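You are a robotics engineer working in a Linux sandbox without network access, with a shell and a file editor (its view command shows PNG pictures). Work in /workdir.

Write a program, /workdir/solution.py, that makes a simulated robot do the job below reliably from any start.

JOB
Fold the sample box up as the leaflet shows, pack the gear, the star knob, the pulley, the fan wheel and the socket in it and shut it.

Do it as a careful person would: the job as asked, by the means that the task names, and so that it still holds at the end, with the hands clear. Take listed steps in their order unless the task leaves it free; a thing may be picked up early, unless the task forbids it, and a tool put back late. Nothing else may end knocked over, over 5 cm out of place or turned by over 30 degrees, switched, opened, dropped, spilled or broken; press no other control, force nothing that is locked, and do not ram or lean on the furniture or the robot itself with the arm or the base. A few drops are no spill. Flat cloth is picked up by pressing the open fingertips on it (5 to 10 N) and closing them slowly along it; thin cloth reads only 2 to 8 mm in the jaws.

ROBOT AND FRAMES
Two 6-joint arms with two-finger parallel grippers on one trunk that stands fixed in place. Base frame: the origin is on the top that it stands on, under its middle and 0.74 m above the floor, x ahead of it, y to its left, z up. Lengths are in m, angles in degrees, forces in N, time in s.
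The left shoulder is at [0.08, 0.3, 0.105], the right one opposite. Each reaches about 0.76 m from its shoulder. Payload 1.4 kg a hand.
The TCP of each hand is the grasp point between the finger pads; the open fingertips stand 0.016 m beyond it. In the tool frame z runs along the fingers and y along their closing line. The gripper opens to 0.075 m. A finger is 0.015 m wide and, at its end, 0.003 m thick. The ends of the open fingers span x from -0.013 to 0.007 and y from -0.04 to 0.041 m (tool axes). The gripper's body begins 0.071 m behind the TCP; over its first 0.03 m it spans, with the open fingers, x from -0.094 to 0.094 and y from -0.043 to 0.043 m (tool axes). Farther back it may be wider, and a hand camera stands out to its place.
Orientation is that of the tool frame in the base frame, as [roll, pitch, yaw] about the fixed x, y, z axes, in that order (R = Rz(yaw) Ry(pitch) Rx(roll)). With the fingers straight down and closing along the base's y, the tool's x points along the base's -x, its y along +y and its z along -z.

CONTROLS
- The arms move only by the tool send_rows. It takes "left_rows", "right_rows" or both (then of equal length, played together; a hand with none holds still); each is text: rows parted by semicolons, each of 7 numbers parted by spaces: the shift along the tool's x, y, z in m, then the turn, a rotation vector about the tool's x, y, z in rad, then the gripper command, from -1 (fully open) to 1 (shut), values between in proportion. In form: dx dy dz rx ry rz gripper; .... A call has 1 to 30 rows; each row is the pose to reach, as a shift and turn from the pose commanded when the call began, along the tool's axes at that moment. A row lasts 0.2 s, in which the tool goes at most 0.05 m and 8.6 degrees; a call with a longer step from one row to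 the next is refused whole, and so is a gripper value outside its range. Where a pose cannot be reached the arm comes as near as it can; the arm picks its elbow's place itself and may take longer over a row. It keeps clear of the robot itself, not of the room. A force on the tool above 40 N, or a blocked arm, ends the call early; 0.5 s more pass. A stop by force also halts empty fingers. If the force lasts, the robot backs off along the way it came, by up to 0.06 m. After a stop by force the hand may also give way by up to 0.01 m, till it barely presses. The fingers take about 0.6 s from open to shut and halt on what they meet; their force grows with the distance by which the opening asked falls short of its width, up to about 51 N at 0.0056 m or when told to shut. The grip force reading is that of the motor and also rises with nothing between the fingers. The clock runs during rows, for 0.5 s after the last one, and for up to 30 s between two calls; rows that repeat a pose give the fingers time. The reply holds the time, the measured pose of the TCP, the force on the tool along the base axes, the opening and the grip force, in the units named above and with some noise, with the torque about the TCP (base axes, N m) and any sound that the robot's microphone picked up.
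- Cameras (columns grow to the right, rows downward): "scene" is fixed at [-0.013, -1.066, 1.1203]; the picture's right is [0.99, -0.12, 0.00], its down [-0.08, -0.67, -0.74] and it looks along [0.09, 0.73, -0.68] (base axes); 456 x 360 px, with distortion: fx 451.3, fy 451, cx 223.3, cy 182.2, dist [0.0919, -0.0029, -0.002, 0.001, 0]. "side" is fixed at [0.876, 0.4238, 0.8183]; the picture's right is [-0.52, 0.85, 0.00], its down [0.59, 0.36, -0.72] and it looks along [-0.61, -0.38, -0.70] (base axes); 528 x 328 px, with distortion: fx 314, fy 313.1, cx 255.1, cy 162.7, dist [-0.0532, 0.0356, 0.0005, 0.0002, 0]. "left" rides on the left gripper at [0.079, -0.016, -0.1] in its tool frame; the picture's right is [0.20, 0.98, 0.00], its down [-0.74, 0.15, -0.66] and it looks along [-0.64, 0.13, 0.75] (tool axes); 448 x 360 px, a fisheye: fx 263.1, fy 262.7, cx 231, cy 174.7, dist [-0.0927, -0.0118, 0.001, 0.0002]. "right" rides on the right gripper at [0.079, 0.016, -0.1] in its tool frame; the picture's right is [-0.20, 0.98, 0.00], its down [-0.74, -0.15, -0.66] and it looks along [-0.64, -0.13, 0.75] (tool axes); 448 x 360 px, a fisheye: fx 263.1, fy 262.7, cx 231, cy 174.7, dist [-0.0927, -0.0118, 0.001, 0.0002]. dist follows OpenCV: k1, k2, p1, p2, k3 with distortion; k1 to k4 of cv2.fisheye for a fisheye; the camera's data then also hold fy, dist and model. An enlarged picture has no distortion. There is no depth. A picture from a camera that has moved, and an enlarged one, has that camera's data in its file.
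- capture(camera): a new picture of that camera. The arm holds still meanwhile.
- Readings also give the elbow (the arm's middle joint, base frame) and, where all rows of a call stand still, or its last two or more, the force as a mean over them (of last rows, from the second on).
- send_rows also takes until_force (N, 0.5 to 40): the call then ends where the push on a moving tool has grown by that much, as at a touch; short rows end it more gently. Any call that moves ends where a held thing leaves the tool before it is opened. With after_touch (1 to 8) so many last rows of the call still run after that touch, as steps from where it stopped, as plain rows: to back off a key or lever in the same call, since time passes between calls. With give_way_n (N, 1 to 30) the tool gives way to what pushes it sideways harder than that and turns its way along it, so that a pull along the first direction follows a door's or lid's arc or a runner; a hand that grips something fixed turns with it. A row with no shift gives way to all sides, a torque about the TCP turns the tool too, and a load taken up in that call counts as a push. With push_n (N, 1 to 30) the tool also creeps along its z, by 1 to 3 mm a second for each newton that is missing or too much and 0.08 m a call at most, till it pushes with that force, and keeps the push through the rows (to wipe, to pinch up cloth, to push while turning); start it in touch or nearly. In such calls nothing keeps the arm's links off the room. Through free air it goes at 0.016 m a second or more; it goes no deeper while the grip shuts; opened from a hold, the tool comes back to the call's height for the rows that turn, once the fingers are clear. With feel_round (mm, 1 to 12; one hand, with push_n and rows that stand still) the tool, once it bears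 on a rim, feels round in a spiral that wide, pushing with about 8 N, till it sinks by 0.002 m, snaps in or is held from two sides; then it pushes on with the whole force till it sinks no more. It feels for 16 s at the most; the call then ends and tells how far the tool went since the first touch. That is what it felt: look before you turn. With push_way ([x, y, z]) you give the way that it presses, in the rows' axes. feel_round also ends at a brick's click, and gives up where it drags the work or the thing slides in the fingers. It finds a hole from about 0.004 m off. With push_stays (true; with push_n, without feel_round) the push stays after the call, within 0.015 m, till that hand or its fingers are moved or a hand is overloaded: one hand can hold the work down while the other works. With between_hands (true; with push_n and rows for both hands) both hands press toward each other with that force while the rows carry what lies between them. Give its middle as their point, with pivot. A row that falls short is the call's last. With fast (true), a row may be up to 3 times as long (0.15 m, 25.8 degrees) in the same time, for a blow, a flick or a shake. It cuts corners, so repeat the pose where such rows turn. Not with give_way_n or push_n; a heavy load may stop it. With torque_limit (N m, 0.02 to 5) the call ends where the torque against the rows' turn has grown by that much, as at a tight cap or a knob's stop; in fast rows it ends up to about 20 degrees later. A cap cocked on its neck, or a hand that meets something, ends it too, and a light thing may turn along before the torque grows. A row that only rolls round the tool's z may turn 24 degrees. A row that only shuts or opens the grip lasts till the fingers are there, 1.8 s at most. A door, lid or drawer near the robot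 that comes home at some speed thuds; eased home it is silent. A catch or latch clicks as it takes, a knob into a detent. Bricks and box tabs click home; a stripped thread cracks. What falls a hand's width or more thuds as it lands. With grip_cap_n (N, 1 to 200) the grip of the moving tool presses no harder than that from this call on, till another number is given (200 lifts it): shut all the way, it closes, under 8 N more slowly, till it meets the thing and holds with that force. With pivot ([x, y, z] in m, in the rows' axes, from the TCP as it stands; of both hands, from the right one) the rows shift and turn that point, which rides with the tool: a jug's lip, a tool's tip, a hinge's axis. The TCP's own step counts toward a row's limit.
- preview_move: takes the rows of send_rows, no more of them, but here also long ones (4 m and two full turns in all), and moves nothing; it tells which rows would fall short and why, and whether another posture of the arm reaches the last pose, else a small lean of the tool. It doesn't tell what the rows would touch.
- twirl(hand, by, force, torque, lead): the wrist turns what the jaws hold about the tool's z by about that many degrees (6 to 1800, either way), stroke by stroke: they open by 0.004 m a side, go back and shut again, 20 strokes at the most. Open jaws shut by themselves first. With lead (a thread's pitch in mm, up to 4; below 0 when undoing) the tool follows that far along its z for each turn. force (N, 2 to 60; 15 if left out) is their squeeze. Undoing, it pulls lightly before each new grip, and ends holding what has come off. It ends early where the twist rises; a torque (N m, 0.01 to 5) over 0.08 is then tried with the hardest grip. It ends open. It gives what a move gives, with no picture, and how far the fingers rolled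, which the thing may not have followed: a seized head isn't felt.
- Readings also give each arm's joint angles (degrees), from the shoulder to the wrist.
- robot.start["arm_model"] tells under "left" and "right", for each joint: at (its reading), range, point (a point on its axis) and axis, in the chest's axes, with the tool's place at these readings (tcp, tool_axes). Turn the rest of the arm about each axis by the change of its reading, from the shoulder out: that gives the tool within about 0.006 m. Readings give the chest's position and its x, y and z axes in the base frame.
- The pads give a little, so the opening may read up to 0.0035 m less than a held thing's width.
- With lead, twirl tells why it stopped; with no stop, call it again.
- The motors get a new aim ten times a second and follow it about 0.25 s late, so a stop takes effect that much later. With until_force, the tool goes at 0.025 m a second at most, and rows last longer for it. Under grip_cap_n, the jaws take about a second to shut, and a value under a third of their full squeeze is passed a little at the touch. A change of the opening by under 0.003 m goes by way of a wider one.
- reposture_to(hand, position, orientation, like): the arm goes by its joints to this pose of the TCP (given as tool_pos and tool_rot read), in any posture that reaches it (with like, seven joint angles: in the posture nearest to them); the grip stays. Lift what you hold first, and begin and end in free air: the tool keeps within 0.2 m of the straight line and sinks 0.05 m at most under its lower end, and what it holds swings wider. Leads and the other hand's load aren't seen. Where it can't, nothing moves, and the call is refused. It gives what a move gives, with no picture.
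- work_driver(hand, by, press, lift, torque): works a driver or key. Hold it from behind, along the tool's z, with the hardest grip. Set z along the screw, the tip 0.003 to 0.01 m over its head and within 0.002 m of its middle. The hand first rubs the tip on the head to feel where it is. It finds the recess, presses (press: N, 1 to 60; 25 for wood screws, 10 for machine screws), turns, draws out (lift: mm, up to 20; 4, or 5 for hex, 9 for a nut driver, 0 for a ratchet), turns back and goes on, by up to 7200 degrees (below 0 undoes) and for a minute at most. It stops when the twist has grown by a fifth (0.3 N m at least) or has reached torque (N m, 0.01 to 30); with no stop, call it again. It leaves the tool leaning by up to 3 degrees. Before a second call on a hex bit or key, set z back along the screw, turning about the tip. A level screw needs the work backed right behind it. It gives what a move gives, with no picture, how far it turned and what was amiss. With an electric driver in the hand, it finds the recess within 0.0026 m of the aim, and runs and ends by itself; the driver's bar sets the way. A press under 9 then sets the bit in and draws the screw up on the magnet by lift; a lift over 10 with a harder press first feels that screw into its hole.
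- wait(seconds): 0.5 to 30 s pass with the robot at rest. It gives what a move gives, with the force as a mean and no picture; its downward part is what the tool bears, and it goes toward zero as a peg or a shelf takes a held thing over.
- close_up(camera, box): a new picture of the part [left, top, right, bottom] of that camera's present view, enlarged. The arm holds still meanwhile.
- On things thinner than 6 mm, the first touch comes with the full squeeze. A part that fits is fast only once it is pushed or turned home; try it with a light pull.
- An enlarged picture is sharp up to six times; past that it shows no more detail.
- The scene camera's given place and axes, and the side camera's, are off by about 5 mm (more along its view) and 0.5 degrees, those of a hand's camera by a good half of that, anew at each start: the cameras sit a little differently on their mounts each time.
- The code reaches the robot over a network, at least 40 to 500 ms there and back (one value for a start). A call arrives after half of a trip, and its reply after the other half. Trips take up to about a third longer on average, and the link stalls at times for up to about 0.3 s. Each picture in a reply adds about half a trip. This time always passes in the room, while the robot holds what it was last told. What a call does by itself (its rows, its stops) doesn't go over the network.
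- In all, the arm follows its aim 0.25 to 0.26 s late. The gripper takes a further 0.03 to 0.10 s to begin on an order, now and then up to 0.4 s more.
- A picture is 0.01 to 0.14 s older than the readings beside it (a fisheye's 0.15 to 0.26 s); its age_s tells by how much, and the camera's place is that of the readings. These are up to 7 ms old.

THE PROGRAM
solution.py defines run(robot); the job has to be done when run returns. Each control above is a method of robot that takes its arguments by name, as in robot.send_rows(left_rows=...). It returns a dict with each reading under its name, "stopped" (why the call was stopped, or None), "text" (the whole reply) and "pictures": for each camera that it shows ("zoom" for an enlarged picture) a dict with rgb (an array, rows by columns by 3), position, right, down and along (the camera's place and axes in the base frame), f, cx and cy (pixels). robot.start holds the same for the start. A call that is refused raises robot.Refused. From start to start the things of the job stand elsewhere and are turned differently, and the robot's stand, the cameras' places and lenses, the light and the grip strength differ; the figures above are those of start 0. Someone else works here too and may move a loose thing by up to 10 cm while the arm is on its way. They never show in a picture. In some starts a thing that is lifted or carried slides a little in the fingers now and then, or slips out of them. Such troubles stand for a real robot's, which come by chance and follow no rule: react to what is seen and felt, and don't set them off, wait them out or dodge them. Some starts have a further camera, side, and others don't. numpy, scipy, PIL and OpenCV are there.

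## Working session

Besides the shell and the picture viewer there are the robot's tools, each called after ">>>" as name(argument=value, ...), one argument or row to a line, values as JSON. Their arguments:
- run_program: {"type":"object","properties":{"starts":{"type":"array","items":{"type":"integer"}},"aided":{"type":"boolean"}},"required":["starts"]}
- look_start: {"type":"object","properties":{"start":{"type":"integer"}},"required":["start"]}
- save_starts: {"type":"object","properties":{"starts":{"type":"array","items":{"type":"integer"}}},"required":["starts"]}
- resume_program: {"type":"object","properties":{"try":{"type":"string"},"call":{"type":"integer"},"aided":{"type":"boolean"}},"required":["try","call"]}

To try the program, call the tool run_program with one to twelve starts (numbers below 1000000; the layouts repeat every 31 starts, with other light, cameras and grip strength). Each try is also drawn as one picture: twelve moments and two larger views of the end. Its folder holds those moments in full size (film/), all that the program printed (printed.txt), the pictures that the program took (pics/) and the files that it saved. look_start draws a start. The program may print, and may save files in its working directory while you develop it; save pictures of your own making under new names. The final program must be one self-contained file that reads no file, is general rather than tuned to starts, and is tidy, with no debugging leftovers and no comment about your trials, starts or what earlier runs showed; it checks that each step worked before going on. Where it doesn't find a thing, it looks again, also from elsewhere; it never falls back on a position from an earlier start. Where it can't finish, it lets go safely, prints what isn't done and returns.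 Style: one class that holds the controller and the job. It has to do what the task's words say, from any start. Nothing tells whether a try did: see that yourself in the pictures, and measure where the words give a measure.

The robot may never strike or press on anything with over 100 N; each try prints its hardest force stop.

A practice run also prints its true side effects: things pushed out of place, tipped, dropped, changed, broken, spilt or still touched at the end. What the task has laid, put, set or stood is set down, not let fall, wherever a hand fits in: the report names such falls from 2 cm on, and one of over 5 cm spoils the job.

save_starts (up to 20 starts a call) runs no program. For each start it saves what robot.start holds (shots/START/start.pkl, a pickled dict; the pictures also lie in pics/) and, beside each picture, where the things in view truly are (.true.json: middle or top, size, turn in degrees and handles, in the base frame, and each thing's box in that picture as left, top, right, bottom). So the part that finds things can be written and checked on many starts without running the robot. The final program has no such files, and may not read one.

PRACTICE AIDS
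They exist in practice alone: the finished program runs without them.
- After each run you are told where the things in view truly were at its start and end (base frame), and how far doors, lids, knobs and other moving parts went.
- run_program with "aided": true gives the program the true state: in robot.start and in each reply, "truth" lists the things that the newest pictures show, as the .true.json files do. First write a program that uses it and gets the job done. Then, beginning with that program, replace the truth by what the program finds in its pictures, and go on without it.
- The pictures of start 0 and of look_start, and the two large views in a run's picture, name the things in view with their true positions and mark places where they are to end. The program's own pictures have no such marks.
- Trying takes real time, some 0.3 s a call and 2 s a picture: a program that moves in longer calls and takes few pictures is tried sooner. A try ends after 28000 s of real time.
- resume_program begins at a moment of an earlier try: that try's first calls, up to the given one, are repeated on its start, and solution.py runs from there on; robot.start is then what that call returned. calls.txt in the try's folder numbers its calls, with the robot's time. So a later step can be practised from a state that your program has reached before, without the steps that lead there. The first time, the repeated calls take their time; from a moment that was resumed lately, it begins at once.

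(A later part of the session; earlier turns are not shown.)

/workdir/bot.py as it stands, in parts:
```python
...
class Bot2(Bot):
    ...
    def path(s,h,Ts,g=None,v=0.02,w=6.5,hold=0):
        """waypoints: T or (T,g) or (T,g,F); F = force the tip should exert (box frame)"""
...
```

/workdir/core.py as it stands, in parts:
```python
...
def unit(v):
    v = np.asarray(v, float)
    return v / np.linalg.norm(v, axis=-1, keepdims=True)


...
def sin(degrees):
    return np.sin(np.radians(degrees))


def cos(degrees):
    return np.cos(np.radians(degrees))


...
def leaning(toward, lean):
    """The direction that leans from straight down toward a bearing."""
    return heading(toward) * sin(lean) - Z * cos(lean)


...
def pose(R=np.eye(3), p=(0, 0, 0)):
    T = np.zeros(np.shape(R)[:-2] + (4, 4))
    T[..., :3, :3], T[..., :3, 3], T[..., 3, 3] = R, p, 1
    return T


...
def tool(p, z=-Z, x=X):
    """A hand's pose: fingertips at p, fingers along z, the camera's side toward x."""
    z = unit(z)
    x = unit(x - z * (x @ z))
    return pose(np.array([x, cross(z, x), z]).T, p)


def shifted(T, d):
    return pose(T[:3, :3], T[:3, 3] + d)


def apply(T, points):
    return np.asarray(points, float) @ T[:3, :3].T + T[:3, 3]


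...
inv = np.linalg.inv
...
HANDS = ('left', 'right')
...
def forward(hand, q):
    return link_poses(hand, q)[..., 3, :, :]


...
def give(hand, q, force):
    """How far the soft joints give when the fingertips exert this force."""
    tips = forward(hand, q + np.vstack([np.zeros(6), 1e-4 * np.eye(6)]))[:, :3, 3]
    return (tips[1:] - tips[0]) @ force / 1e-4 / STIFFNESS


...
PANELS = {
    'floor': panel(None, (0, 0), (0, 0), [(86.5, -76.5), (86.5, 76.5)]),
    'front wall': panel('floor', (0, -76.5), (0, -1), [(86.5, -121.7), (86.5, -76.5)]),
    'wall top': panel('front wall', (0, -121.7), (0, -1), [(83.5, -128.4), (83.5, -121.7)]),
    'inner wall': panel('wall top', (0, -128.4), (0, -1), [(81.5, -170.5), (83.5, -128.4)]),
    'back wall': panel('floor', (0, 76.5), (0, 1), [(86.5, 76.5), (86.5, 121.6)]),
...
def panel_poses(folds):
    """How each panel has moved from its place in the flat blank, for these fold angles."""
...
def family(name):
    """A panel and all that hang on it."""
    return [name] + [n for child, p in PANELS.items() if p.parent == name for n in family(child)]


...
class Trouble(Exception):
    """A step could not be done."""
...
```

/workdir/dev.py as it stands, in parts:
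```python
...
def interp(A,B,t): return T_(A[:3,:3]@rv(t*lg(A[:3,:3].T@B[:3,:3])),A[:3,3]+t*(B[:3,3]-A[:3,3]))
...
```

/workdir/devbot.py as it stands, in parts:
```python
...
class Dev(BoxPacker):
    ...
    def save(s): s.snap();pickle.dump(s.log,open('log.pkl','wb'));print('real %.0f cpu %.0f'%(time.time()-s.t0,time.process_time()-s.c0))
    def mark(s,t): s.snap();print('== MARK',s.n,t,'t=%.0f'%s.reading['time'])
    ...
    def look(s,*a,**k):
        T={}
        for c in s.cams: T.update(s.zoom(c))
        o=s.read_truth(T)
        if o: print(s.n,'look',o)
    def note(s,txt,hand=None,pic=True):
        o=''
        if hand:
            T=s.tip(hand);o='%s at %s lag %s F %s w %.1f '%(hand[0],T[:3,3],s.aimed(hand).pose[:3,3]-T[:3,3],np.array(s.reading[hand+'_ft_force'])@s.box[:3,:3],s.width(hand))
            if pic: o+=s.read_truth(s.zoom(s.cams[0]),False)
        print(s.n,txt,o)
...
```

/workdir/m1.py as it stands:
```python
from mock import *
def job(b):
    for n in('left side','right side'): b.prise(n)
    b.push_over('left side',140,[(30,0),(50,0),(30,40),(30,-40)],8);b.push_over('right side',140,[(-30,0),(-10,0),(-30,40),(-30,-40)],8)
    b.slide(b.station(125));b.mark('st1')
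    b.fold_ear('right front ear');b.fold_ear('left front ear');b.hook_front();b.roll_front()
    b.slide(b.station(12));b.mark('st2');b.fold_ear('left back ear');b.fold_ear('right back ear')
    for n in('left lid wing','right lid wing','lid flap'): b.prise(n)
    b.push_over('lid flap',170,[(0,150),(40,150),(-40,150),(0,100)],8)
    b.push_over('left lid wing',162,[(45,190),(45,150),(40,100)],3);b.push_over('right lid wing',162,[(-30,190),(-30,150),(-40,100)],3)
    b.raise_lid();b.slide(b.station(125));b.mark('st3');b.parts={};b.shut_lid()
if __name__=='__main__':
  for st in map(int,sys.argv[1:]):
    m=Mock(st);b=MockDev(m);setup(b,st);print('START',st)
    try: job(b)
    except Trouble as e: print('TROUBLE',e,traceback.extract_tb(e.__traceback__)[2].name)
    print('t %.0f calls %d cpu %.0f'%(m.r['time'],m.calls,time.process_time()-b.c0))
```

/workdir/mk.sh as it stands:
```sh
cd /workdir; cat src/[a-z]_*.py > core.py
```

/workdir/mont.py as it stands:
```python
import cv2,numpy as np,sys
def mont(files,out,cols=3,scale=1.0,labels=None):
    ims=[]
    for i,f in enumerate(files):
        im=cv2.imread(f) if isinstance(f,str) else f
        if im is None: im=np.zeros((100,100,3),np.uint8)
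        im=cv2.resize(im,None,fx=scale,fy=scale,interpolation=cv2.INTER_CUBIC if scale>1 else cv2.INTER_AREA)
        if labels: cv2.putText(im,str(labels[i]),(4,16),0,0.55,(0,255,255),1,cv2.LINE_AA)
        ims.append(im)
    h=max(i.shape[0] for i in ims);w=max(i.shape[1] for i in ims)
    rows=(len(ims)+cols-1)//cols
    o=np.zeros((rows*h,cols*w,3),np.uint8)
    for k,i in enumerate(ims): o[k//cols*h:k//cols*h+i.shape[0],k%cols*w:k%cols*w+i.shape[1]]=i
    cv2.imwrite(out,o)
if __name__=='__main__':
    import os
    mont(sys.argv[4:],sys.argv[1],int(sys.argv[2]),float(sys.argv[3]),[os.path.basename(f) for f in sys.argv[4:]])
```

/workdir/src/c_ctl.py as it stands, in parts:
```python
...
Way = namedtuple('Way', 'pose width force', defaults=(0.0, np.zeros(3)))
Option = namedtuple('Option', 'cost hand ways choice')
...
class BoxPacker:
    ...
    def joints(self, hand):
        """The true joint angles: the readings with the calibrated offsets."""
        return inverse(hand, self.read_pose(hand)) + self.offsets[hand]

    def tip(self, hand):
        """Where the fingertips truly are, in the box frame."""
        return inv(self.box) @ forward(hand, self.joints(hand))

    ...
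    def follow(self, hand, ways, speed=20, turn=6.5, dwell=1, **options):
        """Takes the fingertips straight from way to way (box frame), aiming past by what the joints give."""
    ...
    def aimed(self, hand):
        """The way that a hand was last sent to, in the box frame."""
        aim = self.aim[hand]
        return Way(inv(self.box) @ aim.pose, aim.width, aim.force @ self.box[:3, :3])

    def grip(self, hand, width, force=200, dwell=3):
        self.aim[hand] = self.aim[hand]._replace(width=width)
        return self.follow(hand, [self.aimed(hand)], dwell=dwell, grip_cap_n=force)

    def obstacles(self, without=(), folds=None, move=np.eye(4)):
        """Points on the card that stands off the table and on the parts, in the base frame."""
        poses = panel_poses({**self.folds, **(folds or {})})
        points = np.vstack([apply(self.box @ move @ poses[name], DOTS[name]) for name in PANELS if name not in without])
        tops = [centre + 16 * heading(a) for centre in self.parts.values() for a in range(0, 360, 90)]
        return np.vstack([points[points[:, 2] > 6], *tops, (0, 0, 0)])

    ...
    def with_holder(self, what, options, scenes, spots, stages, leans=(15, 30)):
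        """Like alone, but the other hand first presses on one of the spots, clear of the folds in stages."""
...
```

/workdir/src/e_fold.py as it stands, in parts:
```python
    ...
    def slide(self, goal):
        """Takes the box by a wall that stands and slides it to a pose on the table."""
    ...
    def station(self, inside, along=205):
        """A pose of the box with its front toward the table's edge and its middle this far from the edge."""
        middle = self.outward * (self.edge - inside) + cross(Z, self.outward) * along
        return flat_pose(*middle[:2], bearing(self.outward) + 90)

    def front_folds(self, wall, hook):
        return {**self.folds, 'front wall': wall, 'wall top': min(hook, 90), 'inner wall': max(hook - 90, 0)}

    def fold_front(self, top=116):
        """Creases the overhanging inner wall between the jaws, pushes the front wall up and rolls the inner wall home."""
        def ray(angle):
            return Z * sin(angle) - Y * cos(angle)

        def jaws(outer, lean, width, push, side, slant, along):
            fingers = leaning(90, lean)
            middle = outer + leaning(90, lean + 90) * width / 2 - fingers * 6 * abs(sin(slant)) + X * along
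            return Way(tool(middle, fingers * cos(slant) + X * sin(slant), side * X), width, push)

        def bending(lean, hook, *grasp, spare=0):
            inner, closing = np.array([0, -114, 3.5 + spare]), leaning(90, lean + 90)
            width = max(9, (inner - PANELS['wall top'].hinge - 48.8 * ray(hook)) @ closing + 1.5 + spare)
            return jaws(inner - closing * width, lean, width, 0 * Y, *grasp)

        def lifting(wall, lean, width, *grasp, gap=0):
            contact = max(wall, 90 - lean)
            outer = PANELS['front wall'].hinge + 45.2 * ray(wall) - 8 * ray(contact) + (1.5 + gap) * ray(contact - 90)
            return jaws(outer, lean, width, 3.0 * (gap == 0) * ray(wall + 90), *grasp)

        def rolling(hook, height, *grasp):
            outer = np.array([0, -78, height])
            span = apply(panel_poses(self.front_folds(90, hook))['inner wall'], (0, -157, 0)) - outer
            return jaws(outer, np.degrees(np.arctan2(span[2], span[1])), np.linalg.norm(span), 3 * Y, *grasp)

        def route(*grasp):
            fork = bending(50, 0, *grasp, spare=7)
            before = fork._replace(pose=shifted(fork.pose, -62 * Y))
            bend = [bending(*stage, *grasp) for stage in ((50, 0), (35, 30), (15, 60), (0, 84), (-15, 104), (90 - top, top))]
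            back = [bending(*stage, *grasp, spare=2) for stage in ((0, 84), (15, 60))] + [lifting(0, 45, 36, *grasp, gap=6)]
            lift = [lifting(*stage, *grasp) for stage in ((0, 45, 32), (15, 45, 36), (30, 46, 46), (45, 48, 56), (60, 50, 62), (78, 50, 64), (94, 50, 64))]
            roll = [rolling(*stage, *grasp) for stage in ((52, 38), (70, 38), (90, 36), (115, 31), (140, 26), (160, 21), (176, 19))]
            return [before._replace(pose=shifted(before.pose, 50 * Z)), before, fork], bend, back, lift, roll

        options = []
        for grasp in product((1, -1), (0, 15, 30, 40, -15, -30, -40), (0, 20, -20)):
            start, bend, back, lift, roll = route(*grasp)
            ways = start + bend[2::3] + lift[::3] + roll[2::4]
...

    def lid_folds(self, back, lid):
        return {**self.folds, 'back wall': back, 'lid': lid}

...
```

```bash
cd /workdir; sed -i 's/b.hook_front();b.roll_front()/b.fold_front()/; s/b.slide(b.station(125));b.mark(.st1.)/b.slide(b.station(105));b.mark("st1")/' m1.py; python3 m1.py 1 2>&1 | tail -30
cat > solution.py <<'E'
import sys;sys.path.insert(0,'/workdir')
from devbot import *
def run(robot):
    b=Dev(robot,'031_start1',122)
    try:
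        b.slide(b.station(105));b.mark('slid')
        b.fold_front();b.mark('front')
    finally: b.save()
E
```

```text
START 1
  lift the left side: l (1, 25, 28) [-99 25 1.0]
  lift the right side: l (-1, 0, 28) [99 0.0 1.0]
  fold the left side: r (-1, 12, 0, 0) m1.00 (49) | (90, 15, 0) [50 0.0] m0.87
  fold the right side: l (-1, 12, 0, 0) m1.00 (27) | (225, 15, 95) [-30 40] m0.79
  slide the box: r None [-93 0.0 24]
== MARK 41 st1 t=122
  fold the right front ear: l (180, 0.5, 18, -15) m0.60 (13) | (180, 15, 50) [-45 55] m0.84
  fold the left front ear: r (90, 0, 28, 0) m1.00 (101) | (180, 30, 0) [45 35] m0.80
  fold the front wall: r (-1, 30, 0) m0.80 (6) | (180, 30, -95) [0.0 50] m0.75
  slide the box: r None [-93 0.0 24]
== MARK 86 st2 t=244
  fold the left back ear: r (270, 0, 28, 0) m1.00 (119) | (135, 15, 0) [50 20] m0.80
  fold the right back ear: l (90, 0.5, 28, -15) m0.30 (48) | (180, 15, -50) [-50 20] m0.78
  lift the left lid wing: l (1, 0, 28) [-86 204 1.0]
  lift the right lid wing: l (-1, 0, 28) [86 204 1.0]
  lift the lid flap: l (-1, 0, 28) [0.0 268 1.0]
  fold the lid flap: l (1, 12, 0, 0) m1.00 (45) | (0, 0, 0) [0.0 100] m0.90
  fold the left lid wing: r (1, 2, 18, 0) m0.52 (9) | (135, 30, 50) [45 190] m0.78
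  fold the right lid wing: l (-1, 12, 0, 0) m1.00 (19) | (180, 15, 95) [-40 100] m0.79
  raise the lid: l (35, 1, 0) m1.00 (13) | (225, 35, 0) [0.0 15.0] m0.45
  slide the box: r None [-93 0.0 24]
== MARK 174 st3 t=514
  shut the lid: l (240, 74, -90, 50) m0.57 (8) | (70, 45, -1) [15.0 -90] m0.90
t 534 calls 173 cpu 6
```

>>> resume_program(
  try="031_start1",
  call=122,
  aided=true,
)

```text
start 1: the program ran to its end; ended at 324 s after 51 calls; force stops 0; side effects: sample box is still touched; sample box front is still touched; sample box roll is still touched; sample box inner is still touched; picture: runs/033_start1/film.png
truly, at the start (base frame, m): sample box middle [0.224, 0.011, 0.002], turned 70.0 degrees; gear middle [0.411, 0.369, 0.017], turned -142.0 degrees; sample box inside top [0.223, 0.011, 0.003], turned 70.0 degrees; star knob middle [0.348, 0.32, 0.017], turned -142.0 degrees; pulley middle [0.459, 0.308, 0.017], turned -142.0 degrees; fan wheel middle [0.396, 0.258, 0.017], turned -142.0 degrees; socket middle [0.507, 0.246, 0.017], turned -142.0 degrees; sample board middle [0.424, 0.288, 0.004], turned -142.0 degrees; sample box left front ear middle [0.283, -0.126, 0.002], turned to -0.0 degrees (shut 90.0, open 0.0); sample box right front ear middle [0.357, 0.079, 0.002], turned to -0.0 degrees (shut 90.0, open 0.0); sample box right side middle [0.261, 0.114, 0.002], turned to 0.0 degrees (shut 90.0, open 0.0); sample box inner wall middle [0.366, -0.04, 0.002], turned to 0.0 degrees (shut 90.0, open 0.0); sample box wall top middle [0.342, -0.032, 0.002], turned to -0.0 degrees (shut 90.0, open 0.0); sample box right back ear middle [0.169, 0.147, 0.002], turned to 0.0 degrees (shut 90.0, open 0.0); sample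 box front wall middle [0.318, -0.023, 0.002], turned to -0.0 degrees (shut 90.0, open 0.0); sample box left side middle [0.187, -0.092, 0.002], turned to 0.0 degrees (shut 90.0, open 0.0)
truly, at the end (base frame, m): sample box middle [0.301, -0.024, 0.023], turned 46.0 degrees; gear middle [0.411, 0.369, 0.017], turned -142.0 degrees; sample box inside top [0.3, -0.022, 0.024], turned 46.0 degrees; star knob middle [0.348, 0.32, 0.017], turned -142.0 degrees; pulley middle [0.459, 0.308, 0.017], turned -142.0 degrees; fan wheel middle [0.396, 0.258, 0.017], turned -142.0 degrees; socket middle [0.507, 0.246, 0.017], turned -142.0 degrees; sample box inner wall middle [0.343, -0.064, 0.081], turned to 109.6 degrees (shut 90.0, open 0.0); sample box wall top middle [0.357, -0.079, 0.086], turned to 7.8 degrees (shut 90.0, open 0.0); sample box front wall middle [0.356, -0.078, 0.061], turned to 73.7 degrees (shut 90.0, open 0.0); sample box back wall middle [0.231, 0.045, 0.005], turned to 2.7 degrees (shut 90.0, open 0.0); sample box left front ear middle [0.308, -0.114, 0.061], turned to 87.7 degrees (shut 90.0, open 0.0); sample box right front ear middle [0.391, -0.029, 0.061], turned to 87.7 degrees (shut 90.0, open 0.0); sample box left back ear middle [0.167, -0.016, 0.026], turned to -0.9 degrees (shut 90.0, open 0.0); sample box right back ear middle [0.29, 0.11, 0.026], turned to -1.0 degrees (shut 90.0, open 0.0); sample box left side middle [0.236, -0.083, 0.045], turned to 86.8 degrees (shut 90.0, open 0.0)
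truly, parts that move: sample box left front ear turns from 90 (shut) to 0 (open) degrees: -0 at the start, -0 to 106 on the way, 87.7 at the end; sample box right front ear turns from 90 (shut) to 0 (open) degrees: -0 at the start, -0 to 113.5 on the way, 87.7 at the end; sample box right side turns from 90 (shut) to 0 (open) degrees: 0 at the start, 0 to 78.8 on the way, 78.8 at the end; sample box inner wall turns from 90 (shut) to 0 (open) degrees: 0 at the start, 0 to 109.6 on the way, 109.6 at the end; sample box wall top turns from 90 (shut) to 0 (open) degrees: -0 at the start, -0 to 88.9 on the way, 7.8 at the end; sample box right back ear turns from 90 (shut) to 0 (open) degrees: 0 at the start, -1.2 to 0 on the way, -1 at the end; sample box front wall turns from 90 (shut) to 0 (open) degrees: -0 at the start, -0 to 84.5 on the way, 73.7 at the end; sample box left side turns from 90 (shut) to 0 (open) degrees: 0 at the start, 0 to 90.9 on the way, 86.8 at the end
  slide the box: r None [-92 0.0 24]
129 pinch r at [-91 -0.0 24] lag [-0.9 0.0 -0.4] F [1.2 2.1 1.6] w 2.3 moved [-5.4 1.2] 0 ls=89
133 look moved [-7.3 2.2] 1 ls=84
== MARK 133 slid t=268
  fold the front wall: r (-1, 30, 0) m0.80 (6) | (180, 30, -95) [0.0 50] m0.75
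141 fork r at [-0.9 -133 -8.6] lag [0.9 0.2 1.2] F [1.1 -1.9 -0.8] w 51.0 
143 bend r at [1.5 -131 4.5] lag [-1.5 6.0 -1.0] F [-0.3 -4.1 -0.3] w 22.2 fw=2 iw=16 wt=34
145 bend r at [1.6 -121 12.0] lag [-1.6 4.4 -3.9] F [0.4 -3.1 2.3] w 8.9 fw=6 wt=88
148 back r at [0.1 -111 5.7] lag [-0.1 -0.0 -0.3] F [0.6 0.1 -0.6] w 35.8 fw=1 iw=5 wt=48
150 lift r at [1.2 -102 31] lag [-1.2 4.7 4.7] F [-0.1 -3.9 -4.0] w 46.5 fw=13
152 lift r at [1.6 -84 53] lag [-1.6 4.9 5.9] F [1.8 -5.5 -1.2] w 62.4 fw=45
154 lift r at [1.7 -60 61] lag [-1.7 2.6 4.6] F [1.5 -5.5 1.1] w 63.8 fw=84
156 roll r at [1.7 -68 55] lag [-1.7 2.1 1.0] F [-5.9 -5.3 5.0] w 54.5 fw=72 iw=8 wt=63
158 roll r at [2.4 -68 47] lag [-2.4 5.3 4.1] F [1.3 -6.8 -0.1] w 50.7 fw=67 iw=13 rfe=94 wt=81
160 roll r at [2.4 -61 44] lag [-2.4 0.1 0.8] F [3.6 -4.2 0.1] w 50.1 fw=76 iw=15 lfe=100 ls=86 rfe=107 wt=83
162 roll r at [2.7 -57 40] lag [-2.7 -3.7 -3.7] F [-3.6 -2.1 4.7] w 49.5 fw=81 lfe=104 ls=89 rfe=112 wt=87
164 roll r at [2.5 -57 36] lag [-2.5 -7.3 -7.0] F [-4.1 -3.4 16.5] w 49.6 fw=83 iw=20 wt=84
166 roll r at [2.1 -58 32] lag [-2.1 -10.4 -8.8] F [-6.3 -1.0 23] w 49.4 iw=25 wt=81
168 roll r at [2.0 -58 31] lag [-2.0 -13.8 -9.3] F [-8.3 0.3 24] w 49.7 iw=29 wt=78
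170 shut r at [2.6 -66 30] lag [-2.6 -5.7 -8.2] F [-10.8 1.8 19.4] w 44.3 fw=76 iw=85 lfe=88 rfe=95 wt=38
173 look moved [-2.0 -11.3] -0 TILT 11 bw=2 fw=73 iw=109 ls=86 rfe=87 wt=7
== MARK 173 front t=323
real 171 cpu 1
```

```bash
cd /workdir
python3 - <<'E'
s=open('src/e_fold.py').read()
a=s.index('    def front_folds(');b=s.index('    def lid_folds(')
new='''    def front_folds(self, wall, hook):
        return {**self.folds, 'front wall': wall, 'wall top': min(0.87 * hook, 90), 'inner wall': hook - min(0.87 * hook, 90)}

    def fold_front(self, top=118):
        """Creases the overhanging inner wall between the jaws, pushes the front wall up and rolls the inner wall home."""
        def ray(angle):
            return Z * sin(angle) - Y * cos(angle)

        def jaws(inner, lean, width, push, side, slant, along):
            fingers, slant = leaning(90, lean), slant * np.interp(lean, [0, 40], [0.5, 1])
            middle = inner - leaning(90, lean + 90) * width / 2 - fingers * 6 * abs(sin(slant)) + X * along
            return Way(tool(middle, fingers * cos(slant) + X * sin(slant), side * X), width, push)

        def bending(lean, hook, *grasp, spare=0):
            inner = np.array([0, -114, 3.5 + spare])
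            width = max(9, (inner - PANELS['wall top'].hinge - 48.8 * ray(hook)) @ leaning(90, lean + 90) + 1.5 + spare)
            return jaws(inner, lean, width, (spare == 0) * (2.5 * sin(hook) * Y - 4 * Z), *grasp)

        def lifting(wall, *grasp, gap=0):
            contact = max(wall, 45)
            inner = PANELS['front wall'].hinge + 45.2 * ray(wall) - 9 * ray(contact) + (4 + gap) * ray(contact - 90)
            return jaws(inner, 45, 0, 5.5 * (gap == 0) * ray(contact + 90), *grasp)

        def rolling(wall, hook, lean, width, load, *grasp, gap=0):
            T = panel_poses(self.front_folds(wall, hook))['inner wall']
            inner = apply(T, (0, -154, -gap - 2.5 * max(0, cos(wall + hook + lean - 90))))
            return jaws(inner, lean, width, load * ray(wall + 90) - min(3, load + 3 * (hook > 80)) * sin(hook) ** 2 * ray(wall), *grasp)

        def route(*grasp):
            fork = bending(50, 0, *grasp, spare=7)
            before = fork._replace(pose=shifted(fork.pose, -62 * Y))
            bend = [bending(*stage, *grasp) for stage in ((50, 0), (35, 30), (15, 60), (0, 84), (-15, 104), (90 - top, top))]
            loose = bending(20, 58, *grasp, spare=4)
            away = loose._replace(pose=shifted(loose.pose, 62 * ray(60)))
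            near = lifting(0, *grasp, gap=10)
            back = [bending(0, 84, *grasp, spare=2), loose, away, near._replace(pose=shifted(near.pose, 45 * ray(35))), near]
            lift = [lifting(wall, *grasp) for wall in np.linspace(0, 97, 8)]
            over = [lifting(48, *grasp, gap=6), rolling(52, 56, 35, 0, 0, *grasp, gap=8)]
            roll = [rolling(*stage, *grasp) for stage in ((64, 68, 25, 0, 2), (75, 82, 10, 0, 2), (80, 90, 0, 50, 2), (85, 106, 0, 50, 2),
                                                          (88, 122, 0, 36, 3), (90, 142, 0, 23, 4), (90, 160, 0, 16, 5), (90, 176, 0, 10, 6))]
            return [before._replace(pose=shifted(before.pose, 50 * Z)), before, fork], bend, back, lift, over, roll

        options = []
        for grasp in product((1, -1), (0, 15, 30, 40, -15, -30, -40), (0, 20, -20)):
            start, bend, back, lift, over, roll = route(*grasp)
            ways = start + bend[2::3] + back[3:] + lift[-1:] + roll[1::3]
            options += [Option(abs(grasp[1]) / 150 + abs(grasp[2]) / 200, hand, ways, grasp) for hand in HANDS]
        scene = self.obstacles(family('front wall') + ['left front ear', 'right front ear'])
        option = self.with_holder('fold the front wall', options, [scene], [(0, 50), (35, 50), (-35, 50)], [], leans=(15, 30, 42))
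        hand = option.hand
        self.look()
        start, bend, back, lift, over, roll = route(*option.choice)
        self.follow(hand, start[1:], grip_cap_n=25)
        self.follow(hand, bend, speed=8)
        self.note('bend', hand)
        self.follow(hand, back)
        self.note('back', hand)
        self.follow(hand, lift, speed=8)
        self.note('lift', hand)
        self.trim(hand)
        self.note('trim', hand)
        self.follow(hand, over, speed=12)
        self.note('over', hand)
        for way in roll:
            self.follow(hand, [way], speed=8)
            self.note('roll', hand)
        self.trim(hand)
        self.note('trim', hand)
        self.grip(hand, 0, 30)
        self.note('shut', hand)
        self.follow(hand, [Way(self.aimed(hand).pose, 30)] * 2 + [Way(shifted(self.aimed(hand).pose, 55 * Z), 30)])
        self.folds = self.front_folds(90, 180)
        self.look()

'''
open('src/e_fold.py','w').write(s[:a]+new+s[b:])
s=open('src/c_ctl.py').read()
s=s.replace('''    def grip(self, hand''','''    def trim(self, hand, most=4.0):
        """Pushes harder or less hard, by a few newtons at most, till the fingertips are where they were sent."""
        way = self.aimed(hand)
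        push, q = unit(way.force), self.joints(hand)
        gives = (inv(self.box) @ forward(hand, q + give(hand, q, self.box[:3, :3] @ push)) - self.tip(hand))[:3, 3] @ push
        extra = 0.0
        for _ in range(3):
            lag = (way.pose - self.tip(hand))[:3, 3] @ push
            if abs(lag) < 1.2 or abs(extra) >= most:
                break
            extra = np.clip(extra + lag / gives, -most, most)
            self.follow(hand, [way._replace(force=way.force + extra * push)])

    def grip(self, hand''')
open('src/c_ctl.py','w').write(s)
E
sh mk.sh; python3 m1.py 1 2>&1 | grep -A3 -i "front wall"
cat > solution.py <<'E'
import sys;sys.path.insert(0,'/workdir')
from devbot import *
def run(robot):
    b=Dev(robot,'033_start1',133)
    try:
        b.fold_front();b.mark('front')
    finally: b.save()
E
```

```text
  fold the front wall: r (-1, 30, 0) m0.80 (6) | (180, 30, -95) [0.0 50] m0.75
  slide the box: r None [-93 0.0 24]
== MARK 85 st2 t=246
  fold the left back ear: r (270, 0, 28, 0) m1.00 (119) | (135, 15, 0) [50 20] m0.80
```

>>> resume_program(
  try="033_start1",
  call=133,
  aided=true,
)

```text
start 1: the program ran to its end; ended at 326 s after 39 calls; force stops 1, the hardest at 42 N; side effects: sample box is still touched; picture: runs/034_start1/film.png
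truly, at the start (base frame, m): sample box middle [0.224, 0.011, 0.002], turned 70.0 degrees; gear middle [0.411, 0.369, 0.017], turned -142.0 degrees; sample box inside top [0.223, 0.011, 0.003], turned 70.0 degrees; star knob middle [0.348, 0.32, 0.017], turned -142.0 degrees; pulley middle [0.459, 0.308, 0.017], turned -142.0 degrees; fan wheel middle [0.396, 0.258, 0.017], turned -142.0 degrees; socket middle [0.507, 0.246, 0.017], turned -142.0 degrees; sample board middle [0.424, 0.288, 0.004], turned -142.0 degrees; sample box left front ear middle [0.283, -0.126, 0.002], turned to -0.0 degrees (shut 90.0, open 0.0); sample box right front ear middle [0.357, 0.079, 0.002], turned to -0.0 degrees (shut 90.0, open 0.0); sample box right side middle [0.261, 0.114, 0.002], turned to 0.0 degrees (shut 90.0, open 0.0); sample box inner wall middle [0.366, -0.04, 0.002], turned to 0.0 degrees (shut 90.0, open 0.0); sample box wall top middle [0.342, -0.032, 0.002], turned to -0.0 degrees (shut 90.0, open 0.0); sample box right back ear middle [0.169, 0.147, 0.002], turned to 0.0 degrees (shut 90.0, open 0.0); sample box front wall middle [0.318, -0.023, 0.002], turned to -0.0 degrees (shut 90.0, open 0.0); sample box left side middle [0.187, -0.092, 0.002], turned to 0.0 degrees (shut 90.0, open 0.0)
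truly, at the end (base frame, m): sample box middle [0.293, -0.004, 0.002], turned 49.0 degrees; gear middle [0.411, 0.369, 0.017], turned -142.0 degrees; sample box inside top [0.292, -0.003, 0.003], turned 49.0 degrees; star knob middle [0.348, 0.32, 0.017], turned -142.0 degrees; pulley middle [0.459, 0.308, 0.017], turned -142.0 degrees; fan wheel middle [0.396, 0.258, 0.017], turned -142.0 degrees; socket middle [0.507, 0.246, 0.017], turned -142.0 degrees; sample box back wall middle [0.218, 0.062, 0.002], turned to 0.1 degrees (shut 90.0, open 0.0); sample box inner wall middle [0.378, -0.079, 0.04], turned to 1.2 degrees (shut 90.0, open 0.0); sample box left front ear middle [0.304, -0.099, 0.03], turned to 94.1 degrees (shut 90.0, open 0.0); sample box front wall middle [0.367, -0.069, 0.007], turned to 13.2 degrees (shut 90.0, open 0.0); sample box wall top middle [0.382, -0.083, 0.015], turned to 89.6 degrees (shut 90.0, open 0.0); sample box right front ear middle [0.389, -0.005, 0.03], turned to 90.3 degrees (shut 90.0, open 0.0); sample box left back ear middle [0.158, -0.007, 0.023], turned to -0.5 degrees (shut 90.0, open 0.0); sample box right back ear middle [0.28, 0.13, 0.023], turned to -1.1 degrees (shut 90.0, open 0.0); sample box left side middle [0.232, -0.072, 0.024], turned to 77.5 degrees (shut 90.0, open 0.0)
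truly, parts that move: sample box left front ear turns from 90 (shut) to 0 (open) degrees: -0 at the start, -0 to 121.2 on the way, 94.1 at the end; sample box right front ear turns from 90 (shut) to 0 (open) degrees: -0 at the start, -0 to 121.7 on the way, 90.3 at the end; sample box right side turns from 90 (shut) to 0 (open) degrees: 0 at the start, 0 to 78.8 on the way, 78.8 at the end; sample box inner wall turns from 90 (shut) to 0 (open) degrees: 0 at the start, -3.4 to 11.7 on the way, 1.2 at the end; sample box wall top turns from 90 (shut) to 0 (open) degrees: -0 at the start, -0 to 156.7 on the way, 89.6 at the end; sample box right back ear turns from 90 (shut) to 0 (open) degrees: 0 at the start, -1.2 to 0 on the way, -1.1 at the end; sample box front wall turns from 90 (shut) to 0 (open) degrees: -0 at the start, -14 to 36.3 on the way, 13.2 at the end; sample box left side turns from 90 (shut) to 0 (open) degrees: 0 at the start, 0 to 89.6 on the way, 77.5 at the end
  fold the front wall: r (-1, 30, 0) m0.80 (6) | (180, 30, -95) [0.0 50] m0.75
142 bend r at [-0.3 -117 8.0] lag [0.3 0.1 -1.0] F [-0.4 -3.6 2.1] w 9.2 fw=3 iw=11 wt=100
  >> 143 stopped in row 22 (right hand): the force on the tool passed its limit at 42 N (the readings are from after the stop); the commanded pose is now the measured on
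144 back r at [12.6 -153 6.1] lag [0.0 0.0 0.0] F [-2.4 -10.7 9.6] w 9.3 moved [6.0 4.7] 2 TILT 2 bw=2 fw=-13 iw=4 ls=77 wt=20
146 lift r at [23 -112 28] lag [-23 33 12.2] F [-7.1 -23 15.9] w 3.2 moved [11.7 14.6] 7 bw=0 fw=0 iw=0 wt=64
148 trim r at [25 -108 28] lag [-25 30 11.9] F [-6.1 -25 17.7] w 3.4 moved [12.8 15.9] 7 iw=-2 wt=67
150 over r at [9.5 -121 59] lag [-9.5 13.6 14.3] F [0.6 -2.8 -4.5] w 2.5 moved [5.8 8.7] 3 TILT 3 bw=2 fw=25 wt=36
152 roll r at [9.1 -105 59] lag [-9.1 26 11.2] F [-2.0 -12.0 6.1] w 2.9 moved [6.5 9.0] 3 bw=0 fw=36 wt=45
154 roll r at [8.6 -95 57] lag [-8.6 35 6.0] F [-6.0 -11.7 5.1] w 3.1 moved [6.5 9.0] 3 fw=34 wt=66
156 roll r at [1.2 -72 50] lag [-1.2 -6.0 6.8] F [-2.0 -1.4 0.8] w 49.6 moved [6.5 9.0] 3 fw=21 iw=8 wt=84
158 roll r at [1.1 -70 39] lag [-1.1 -3.4 6.7] F [1.5 -1.9 4.1] w 49.6 moved [6.5 9.0] 3 fw=10 wt=102
160 roll r at [0.3 -61 30] lag [-0.3 -5.7 7.2] F [2.7 -1.2 2.8] w 38.4 moved [6.5 9.0] 3 fw=16 iw=9 lfe=96 rfe=96 wt=129
162 roll r at [-0.3 -60 23] lag [0.3 -4.6 6.2] F [1.4 -3.4 3.4] w 22.6 moved [6.5 9.0] 3 lfe=114 rfe=115 wt=144
164 roll r at [-0.8 -57 19.0] lag [0.8 -10.6 5.7] F [0.9 -2.1 3.3] w 16.2 moved [6.5 9.0] 3 iw=8 lfe=119 rfe=120 wt=152
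166 roll r at [-1.6 -55 16.9] lag [1.6 -16.8 5.9] F [-2.0 -1.5 2.1] w 9.3 moved [6.5 9.0] 3 lfe=121 rfe=121 wt=155
168 trim r at [-1.5 -59 16.5] lag [1.5 -12.1 6.3] F [2.7 0.8 2.0] w 9.4 moved [6.3 8.5] 3 fw=12 lfe=116 rfe=116
170 shut r at [-4.5 -61 15.4] lag [4.5 -10.6 7.4] F [-0.1 0.3 -0.4] w 0.1 moved [6.1 8.2] 3 iw=1 lfe=94 rfe=90 wt=89
172 look moved [6.3 8.1] 3 
== MARK 172 front t=325
real 166 cpu 2
```

```bash
cd /workdir; python3 - <<'E'
s=open('src/e_fold.py').read()
s=s.replace('''            away = loose._replace(pose=shifted(loose.pose, 62 * ray(60)))
            near = lifting(0, *grasp, gap=10)
            back = [bending(0, 84, *grasp, spare=2), loose, away, near._replace(pose=shifted(near.pose, 45 * ray(35))), near]
''','''            away = loose._replace(pose=shifted(loose.pose, 70 * ray(60)))
            near = lifting(0, *grasp, gap=10)
            back = [bending(0, 84, *grasp, spare=2), loose, away, away] + [
                Way(shifted(near.pose, (0, y, z))) for y, z in ((-55, 72), (-55, 25), (-18, 0), (0, 0))]
''').replace("ways = start + bend[2::3] + back[3:]","ways = start + bend[2::3] + back[4::3]")
s=s.replace('''        self.follow(hand, back)
''','''        if not self.follow(hand, back): raise Trouble('stopped')
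''')
open('src/e_fold.py','w').write(s)
E
sh mk.sh; python3 m1.py 1 2>&1 | grep -A1 -i "front wall"
```

```text
  fold the front wall: r (-1, 30, 0) m0.80 (6) | (180, 30, -95) [0.0 50] m0.75
  slide the box: r None [-93 0.0 24]
```

>>> resume_program(
  try="033_start1",
  call=133,
  aided=true,
)

```text
start 1: the program ran to its end; ended at 326 s after 40 calls; force stops 0; side effects: sample box is still touched; picture: runs/035_start1/film.png
truly, at the start (base frame, m): sample box middle [0.224, 0.011, 0.002], turned 70.0 degrees; gear middle [0.411, 0.369, 0.017], turned -142.0 degrees; sample box inside top [0.223, 0.011, 0.003], turned 70.0 degrees; star knob middle [0.348, 0.32, 0.017], turned -142.0 degrees; pulley middle [0.459, 0.308, 0.017], turned -142.0 degrees; fan wheel middle [0.396, 0.258, 0.017], turned -142.0 degrees; socket middle [0.507, 0.246, 0.017], turned -142.0 degrees; sample board middle [0.424, 0.288, 0.004], turned -142.0 degrees; sample box left front ear middle [0.283, -0.126, 0.002], turned to -0.0 degrees (shut 90.0, open 0.0); sample box right front ear middle [0.357, 0.079, 0.002], turned to -0.0 degrees (shut 90.0, open 0.0); sample box right side middle [0.261, 0.114, 0.002], turned to 0.0 degrees (shut 90.0, open 0.0); sample box inner wall middle [0.366, -0.04, 0.002], turned to 0.0 degrees (shut 90.0, open 0.0); sample box wall top middle [0.342, -0.032, 0.002], turned to -0.0 degrees (shut 90.0, open 0.0); sample box right back ear middle [0.169, 0.147, 0.002], turned to 0.0 degrees (shut 90.0, open 0.0); sample box front wall middle [0.318, -0.023, 0.002], turned to -0.0 degrees (shut 90.0, open 0.0); sample box left side middle [0.187, -0.092, 0.002], turned to 0.0 degrees (shut 90.0, open 0.0)
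truly, at the end (base frame, m): sample box middle [0.295, -0.014, 0.001], turned 46.0 degrees; gear middle [0.411, 0.369, 0.017], turned -142.0 degrees; sample box inside top [0.294, -0.013, 0.003], turned 46.0 degrees; star knob middle [0.348, 0.32, 0.017], turned -142.0 degrees; pulley middle [0.459, 0.308, 0.017], turned -142.0 degrees; fan wheel middle [0.396, 0.258, 0.017], turned -142.0 degrees; socket middle [0.507, 0.246, 0.017], turned -142.0 degrees; sample box inner wall middle [0.357, -0.074, 0.058], turned to 31.8 degrees (shut 90.0, open 0.0); sample box back wall middle [0.224, 0.055, 0.002], turned to 0.5 degrees (shut 90.0, open 0.0); sample box wall top middle [0.369, -0.086, 0.04], turned to 55.0 degrees (shut 90.0, open 0.0); sample box front wall middle [0.36, -0.077, 0.019], turned to 51.6 degrees (shut 90.0, open 0.0); sample box left front ear middle [0.306, -0.109, 0.027], turned to 89.1 degrees (shut 90.0, open 0.0); sample box right front ear middle [0.39, -0.022, 0.027], turned to 89.1 degrees (shut 90.0, open 0.0); sample box left back ear middle [0.162, -0.009, 0.024], turned to -1.0 degrees (shut 90.0, open 0.0); sample box right back ear middle [0.286, 0.119, 0.024], turned to -1.1 degrees (shut 90.0, open 0.0); sample box left side middle [0.233, -0.078, 0.024], turned to 84.5 degrees (shut 90.0, open 0.0)
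truly, parts that move: sample box left front ear turns from 90 (shut) to 0 (open) degrees: -0 at the start, -0 to 104 on the way, 89.1 at the end; sample box right front ear turns from 90 (shut) to 0 (open) degrees: -0 at the start, -0 to 103.2 on the way, 89.1 at the end; sample box right side turns from 90 (shut) to 0 (open) degrees: 0 at the start, 0 to 78.8 on the way, 78.8 at the end; sample box inner wall turns from 90 (shut) to 0 (open) degrees: 0 at the start, 0 to 59.3 on the way, 31.8 at the end; sample box wall top turns from 90 (shut) to 0 (open) degrees: -0 at the start, -0 to 100.4 on the way, 55 at the end; sample box right back ear turns from 90 (shut) to 0 (open) degrees: 0 at the start, -1.2 to 0 on the way, -1.1 at the end; sample box front wall turns from 90 (shut) to 0 (open) degrees: -0 at the start, -0 to 91.5 on the way, 51.6 at the end; sample box left side turns from 90 (shut) to 0 (open) degrees: 0 at the start, 0 to 90.3 on the way, 84.5 at the end
  fold the front wall: r (-1, 30, 0) m0.80 (6) | (180, 30, -95) [0.0 50] m0.75
142 bend r at [-0.3 -118 7.6] lag [0.3 0.3 -0.6] F [-4.4 -4.3 1.3] w 9.6 fw=2 iw=11 wt=100
144 back r at [0.1 -128 -13.6] lag [-0.1 0.2 0.9] F [1.9 -2.9 -0.8] w 0.0 iw=2 wt=53
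146 lift r at [0.1 -78 35] lag [-0.1 0.2 5.4] F [1.2 -8.4 0.7] w 0.0 fw=91 lfe=103 rfe=100 wt=49
147 trim r at [0.1 -78 35] lag [-0.1 0.2 5.4] F [1.2 -8.4 0.7] w 0.0 
149 over r at [-0.3 -107 73] lag [0.3 -0.5 0.5] F [0.7 -0.9 -1.7] w 0.0 fw=47 lfe=94 rfe=90
151 roll r at [-0.3 -73 71] lag [0.3 -5.7 -0.3] F [4.3 -4.1 0.9] w 0.0 fw=68 wt=61
153 roll r at [-0.5 -55 62] lag [0.5 -5.1 0.3] F [-0.7 -0.6 0.8] w 0.0 fw=80 iw=4 rfe=95 wt=71
155 roll r at [-0.3 -68 57] lag [0.3 -10.2 -0.4] F [-3.0 0.1 0.7] w 50.3 iw=7 lfe=89 rfe=99 wt=79
157 roll r at [-0.4 -65 46] lag [0.4 -8.6 -1.0] F [0.1 -1.7 4.0] w 50.3 fw=83 ls=88 rfe=101 wt=90
159 roll r at [-0.7 -60 40] lag [0.7 -6.6 -3.4] F [1.7 -3.1 10.5] w 38.6 fw=87 iw=14 lfe=92 rfe=103
161 roll r at [-0.7 -61 38] lag [0.7 -3.8 -9.3] F [-1.8 -2.9 23] w 35.4 iw=20 wt=87
163 roll r at [-1.6 -63 35] lag [1.6 -5.1 -10.4] F [-2.2 -3.4 25] w 31.0 iw=27 rfe=100 wt=84
165 roll r at [-1.7 -64 34] lag [1.7 -7.1 -11.4] F [-3.3 -4.1 27] w 26.7 iw=35 rfe=99 wt=82
169 trim r at [0.7 -69 28] lag [-0.7 -2.5 -5.3] F [-3.8 -1.4 11.1] w 16.1 fw=90 iw=58 ls=90 rfe=92 wt=96
171 shut r at [0.7 -69 28] lag [-0.7 -2.7 -5.3] F [-3.4 -2.5 9.7] w 16.0 
173 look fw=51 iw=31 lfe=89 ls=84 rfe=89 wt=55
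== MARK 173 front t=326
real 204 cpu 1
```

```bash
cd /workdir; ls runs/035_start1/pics | tail -16; python3 - <<'E'
import pickle,numpy as np
L=pickle.load(open('runs/035_start1/log.pkl','rb'))
for l in L:
    if l['n'] in(165,171):
        for t in l['truth']:
            if t['name'].startswith('sample box'): print(l['n'],{k:(np.round(v,4).tolist() if isinstance(v,(list,float)) else v) for k,v in t.items() if k in('name','centre','size','now','pivot','tilt')})
        print(l['r']['right_grasp_force'])
E
f=$(ls runs/035_start1/pics/*.png | tail -6); python3 mont.py v/a.png 3 1 $f
```

```text
198_zoom.json
198_zoom.png
200_zoom.json
200_zoom.png
202_zoom.json
202_zoom.png
204_zoom.json
204_zoom.png
207_zoom.json
207_zoom.png
211_zoom.json
211_zoom.png
213_zoom.json
213_zoom.png
215_zoom.json
215_zoom.png
165 {'name': 'sample box', 'centre': [0.295, -0.014, 0.001], 'size': [0.173, 0.153, 0.003], 'tilt': 0}
165 {'name': 'sample box inside', 'size': [0.146, 0.116]}
165 {'name': 'sample box wall top', 'centre': [0.348, -0.066, 0.047], 'pivot': [0.351, -0.069, 0.046], 'now': 82.4}
165 {'name': 'sample box inner wall', 'centre': [0.332, -0.05, 0.038], 'pivot': [0.346, -0.064, 0.048], 'now': 35.1}
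165 {'name': 'sample box front wall', 'centre': [0.35, -0.068, 0.024], 'pivot': [0.35, -0.067, 0.002], 'now': 88.1}
165 {'name': 'sample box back wall', 'centre': [0.224, 0.055, 0.002], 'pivot': [0.24, 0.039, 0.001], 'now': 0.2}
165 {'name': 'sample box left front ear', 'centre': [0.306, -0.106, 0.025], 'pivot': [0.287, -0.127, 0.025], 'now': 92.3}
165 {'name': 'sample box right front ear', 'centre': [0.384, -0.021, 0.023], 'pivot': [0.407, -0.004, 0.025], 'now': 99.2}
165 {'name': 'sample box left back ear', 'centre': [0.163, -0.008, 0.024], 'pivot': [0.182, -0.025, 0.025], 'now': -1.0}
165 {'name': 'sample box right back ear', 'centre': [0.284, 0.117, 0.024], 'pivot': [0.302, 0.098, 0.025], 'now': -1.1}
165 {'name': 'sample box left side', 'centre': [0.234, -0.076, 0.024], 'pivot': [0.235, -0.076, 0.001], 'now': 88.7}
21.6
171 {'name': 'sample box', 'centre': [0.295, -0.014, 0.001], 'size': [0.173, 0.153, 0.003], 'tilt': 0}
171 {'name': 'sample box inside', 'size': [0.146, 0.116]}
171 {'name': 'sample box wall top', 'centre': [0.347, -0.065, 0.046], 'pivot': [0.349, -0.067, 0.047], 'now': 96.4}
171 {'name': 'sample box inner wall', 'centre': [0.338, -0.056, 0.025], 'pivot': [0.345, -0.062, 0.046], 'now': 59.3}
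171 {'name': 'sample box front wall', 'centre': [0.35, -0.067, 0.024], 'pivot': [0.35, -0.067, 0.002], 'now': 90.6}
171 {'name': 'sample box back wall', 'centre': [0.224, 0.055, 0.002], 'pivot': [0.24, 0.039, 0.001], 'now': 0.2}
171 {'name': 'sample box left front ear', 'centre': [0.306, -0.106, 0.024], 'pivot': [0.287, -0.127, 0.025], 'now': 91.8}
171 {'name': 'sample box right front ear', 'centre': [0.387, -0.023, 0.024], 'pivot': [0.408, -0.003, 0.025], 'now': 91.9}
171 {'name': 'sample box left back ear', 'centre': [0.164, -0.008, 0.024], 'pivot': [0.182, -0.025, 0.025], 'now': -1.0}
171 {'name': 'sample box right back ear', 'centre': [0.285, 0.117, 0.024], 'pivot': [0.303, 0.099, 0.025], 'now': -1.1}
171 {'name': 'sample box left side', 'centre': [0.235, -0.076, 0.024], 'pivot': [0.235, -0.076, 0.001], 'now': 90.3}
31.5
```

View /workdir/v/a.png

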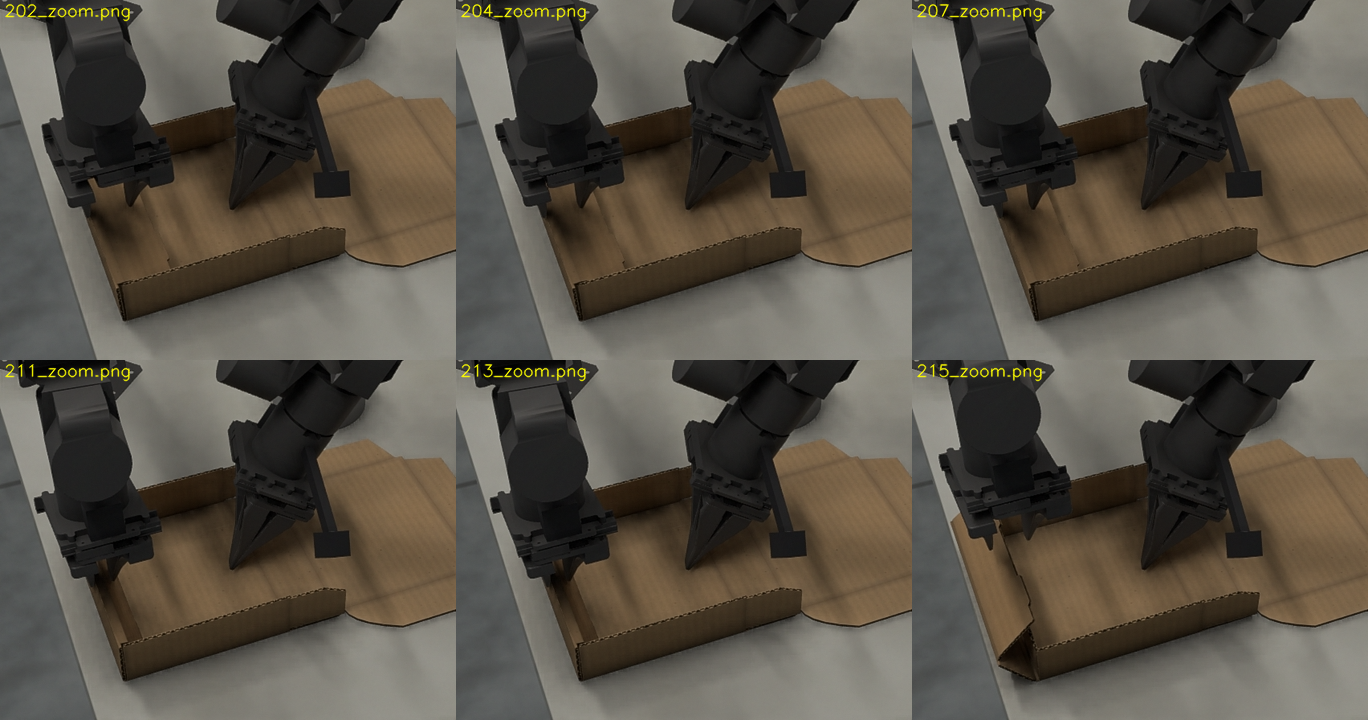

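```bash
cd /workdir; cat > solution.py <<'E'
import sys;sys.path.insert(0,'/workdir')
from devbot import *
def run(robot):
    b=Dev(robot,'035_start1',171)
    h='right'
    try:
        w=b.aimed(h);print(w.pose[:3,3],w.force)
        def go(dy,dz,width,cap,F=(0,3,0),dw=3):
            b.follow(h,[Way(shifted(w.pose,(0,dy,dz)),width,np.array(F,float))],speed=5,dwell=dw,grip_cap_n=cap);b.note('go %s'%((dy,dz,width,cap),),h)
            print('   ',[(k,b.fresh['sample box '+k]['now'],b.fresh['sample box '+k]['pivot'][2]) for k in('front wall','wall top','inner wall') if 'sample box '+k in b.fresh])
        b.note('start',h)
        go(0,5,0,30)
        go(0,9,0,30)
        go(0,9,0,60)
        go(2,4,20,30)
        go(2,-6,20,30)
        go(0,-6,0,30)
        go(0,-2,0,60)
        go(0,-2,30,60)
    finally: b.save()
E
```

```text
(no output)
```

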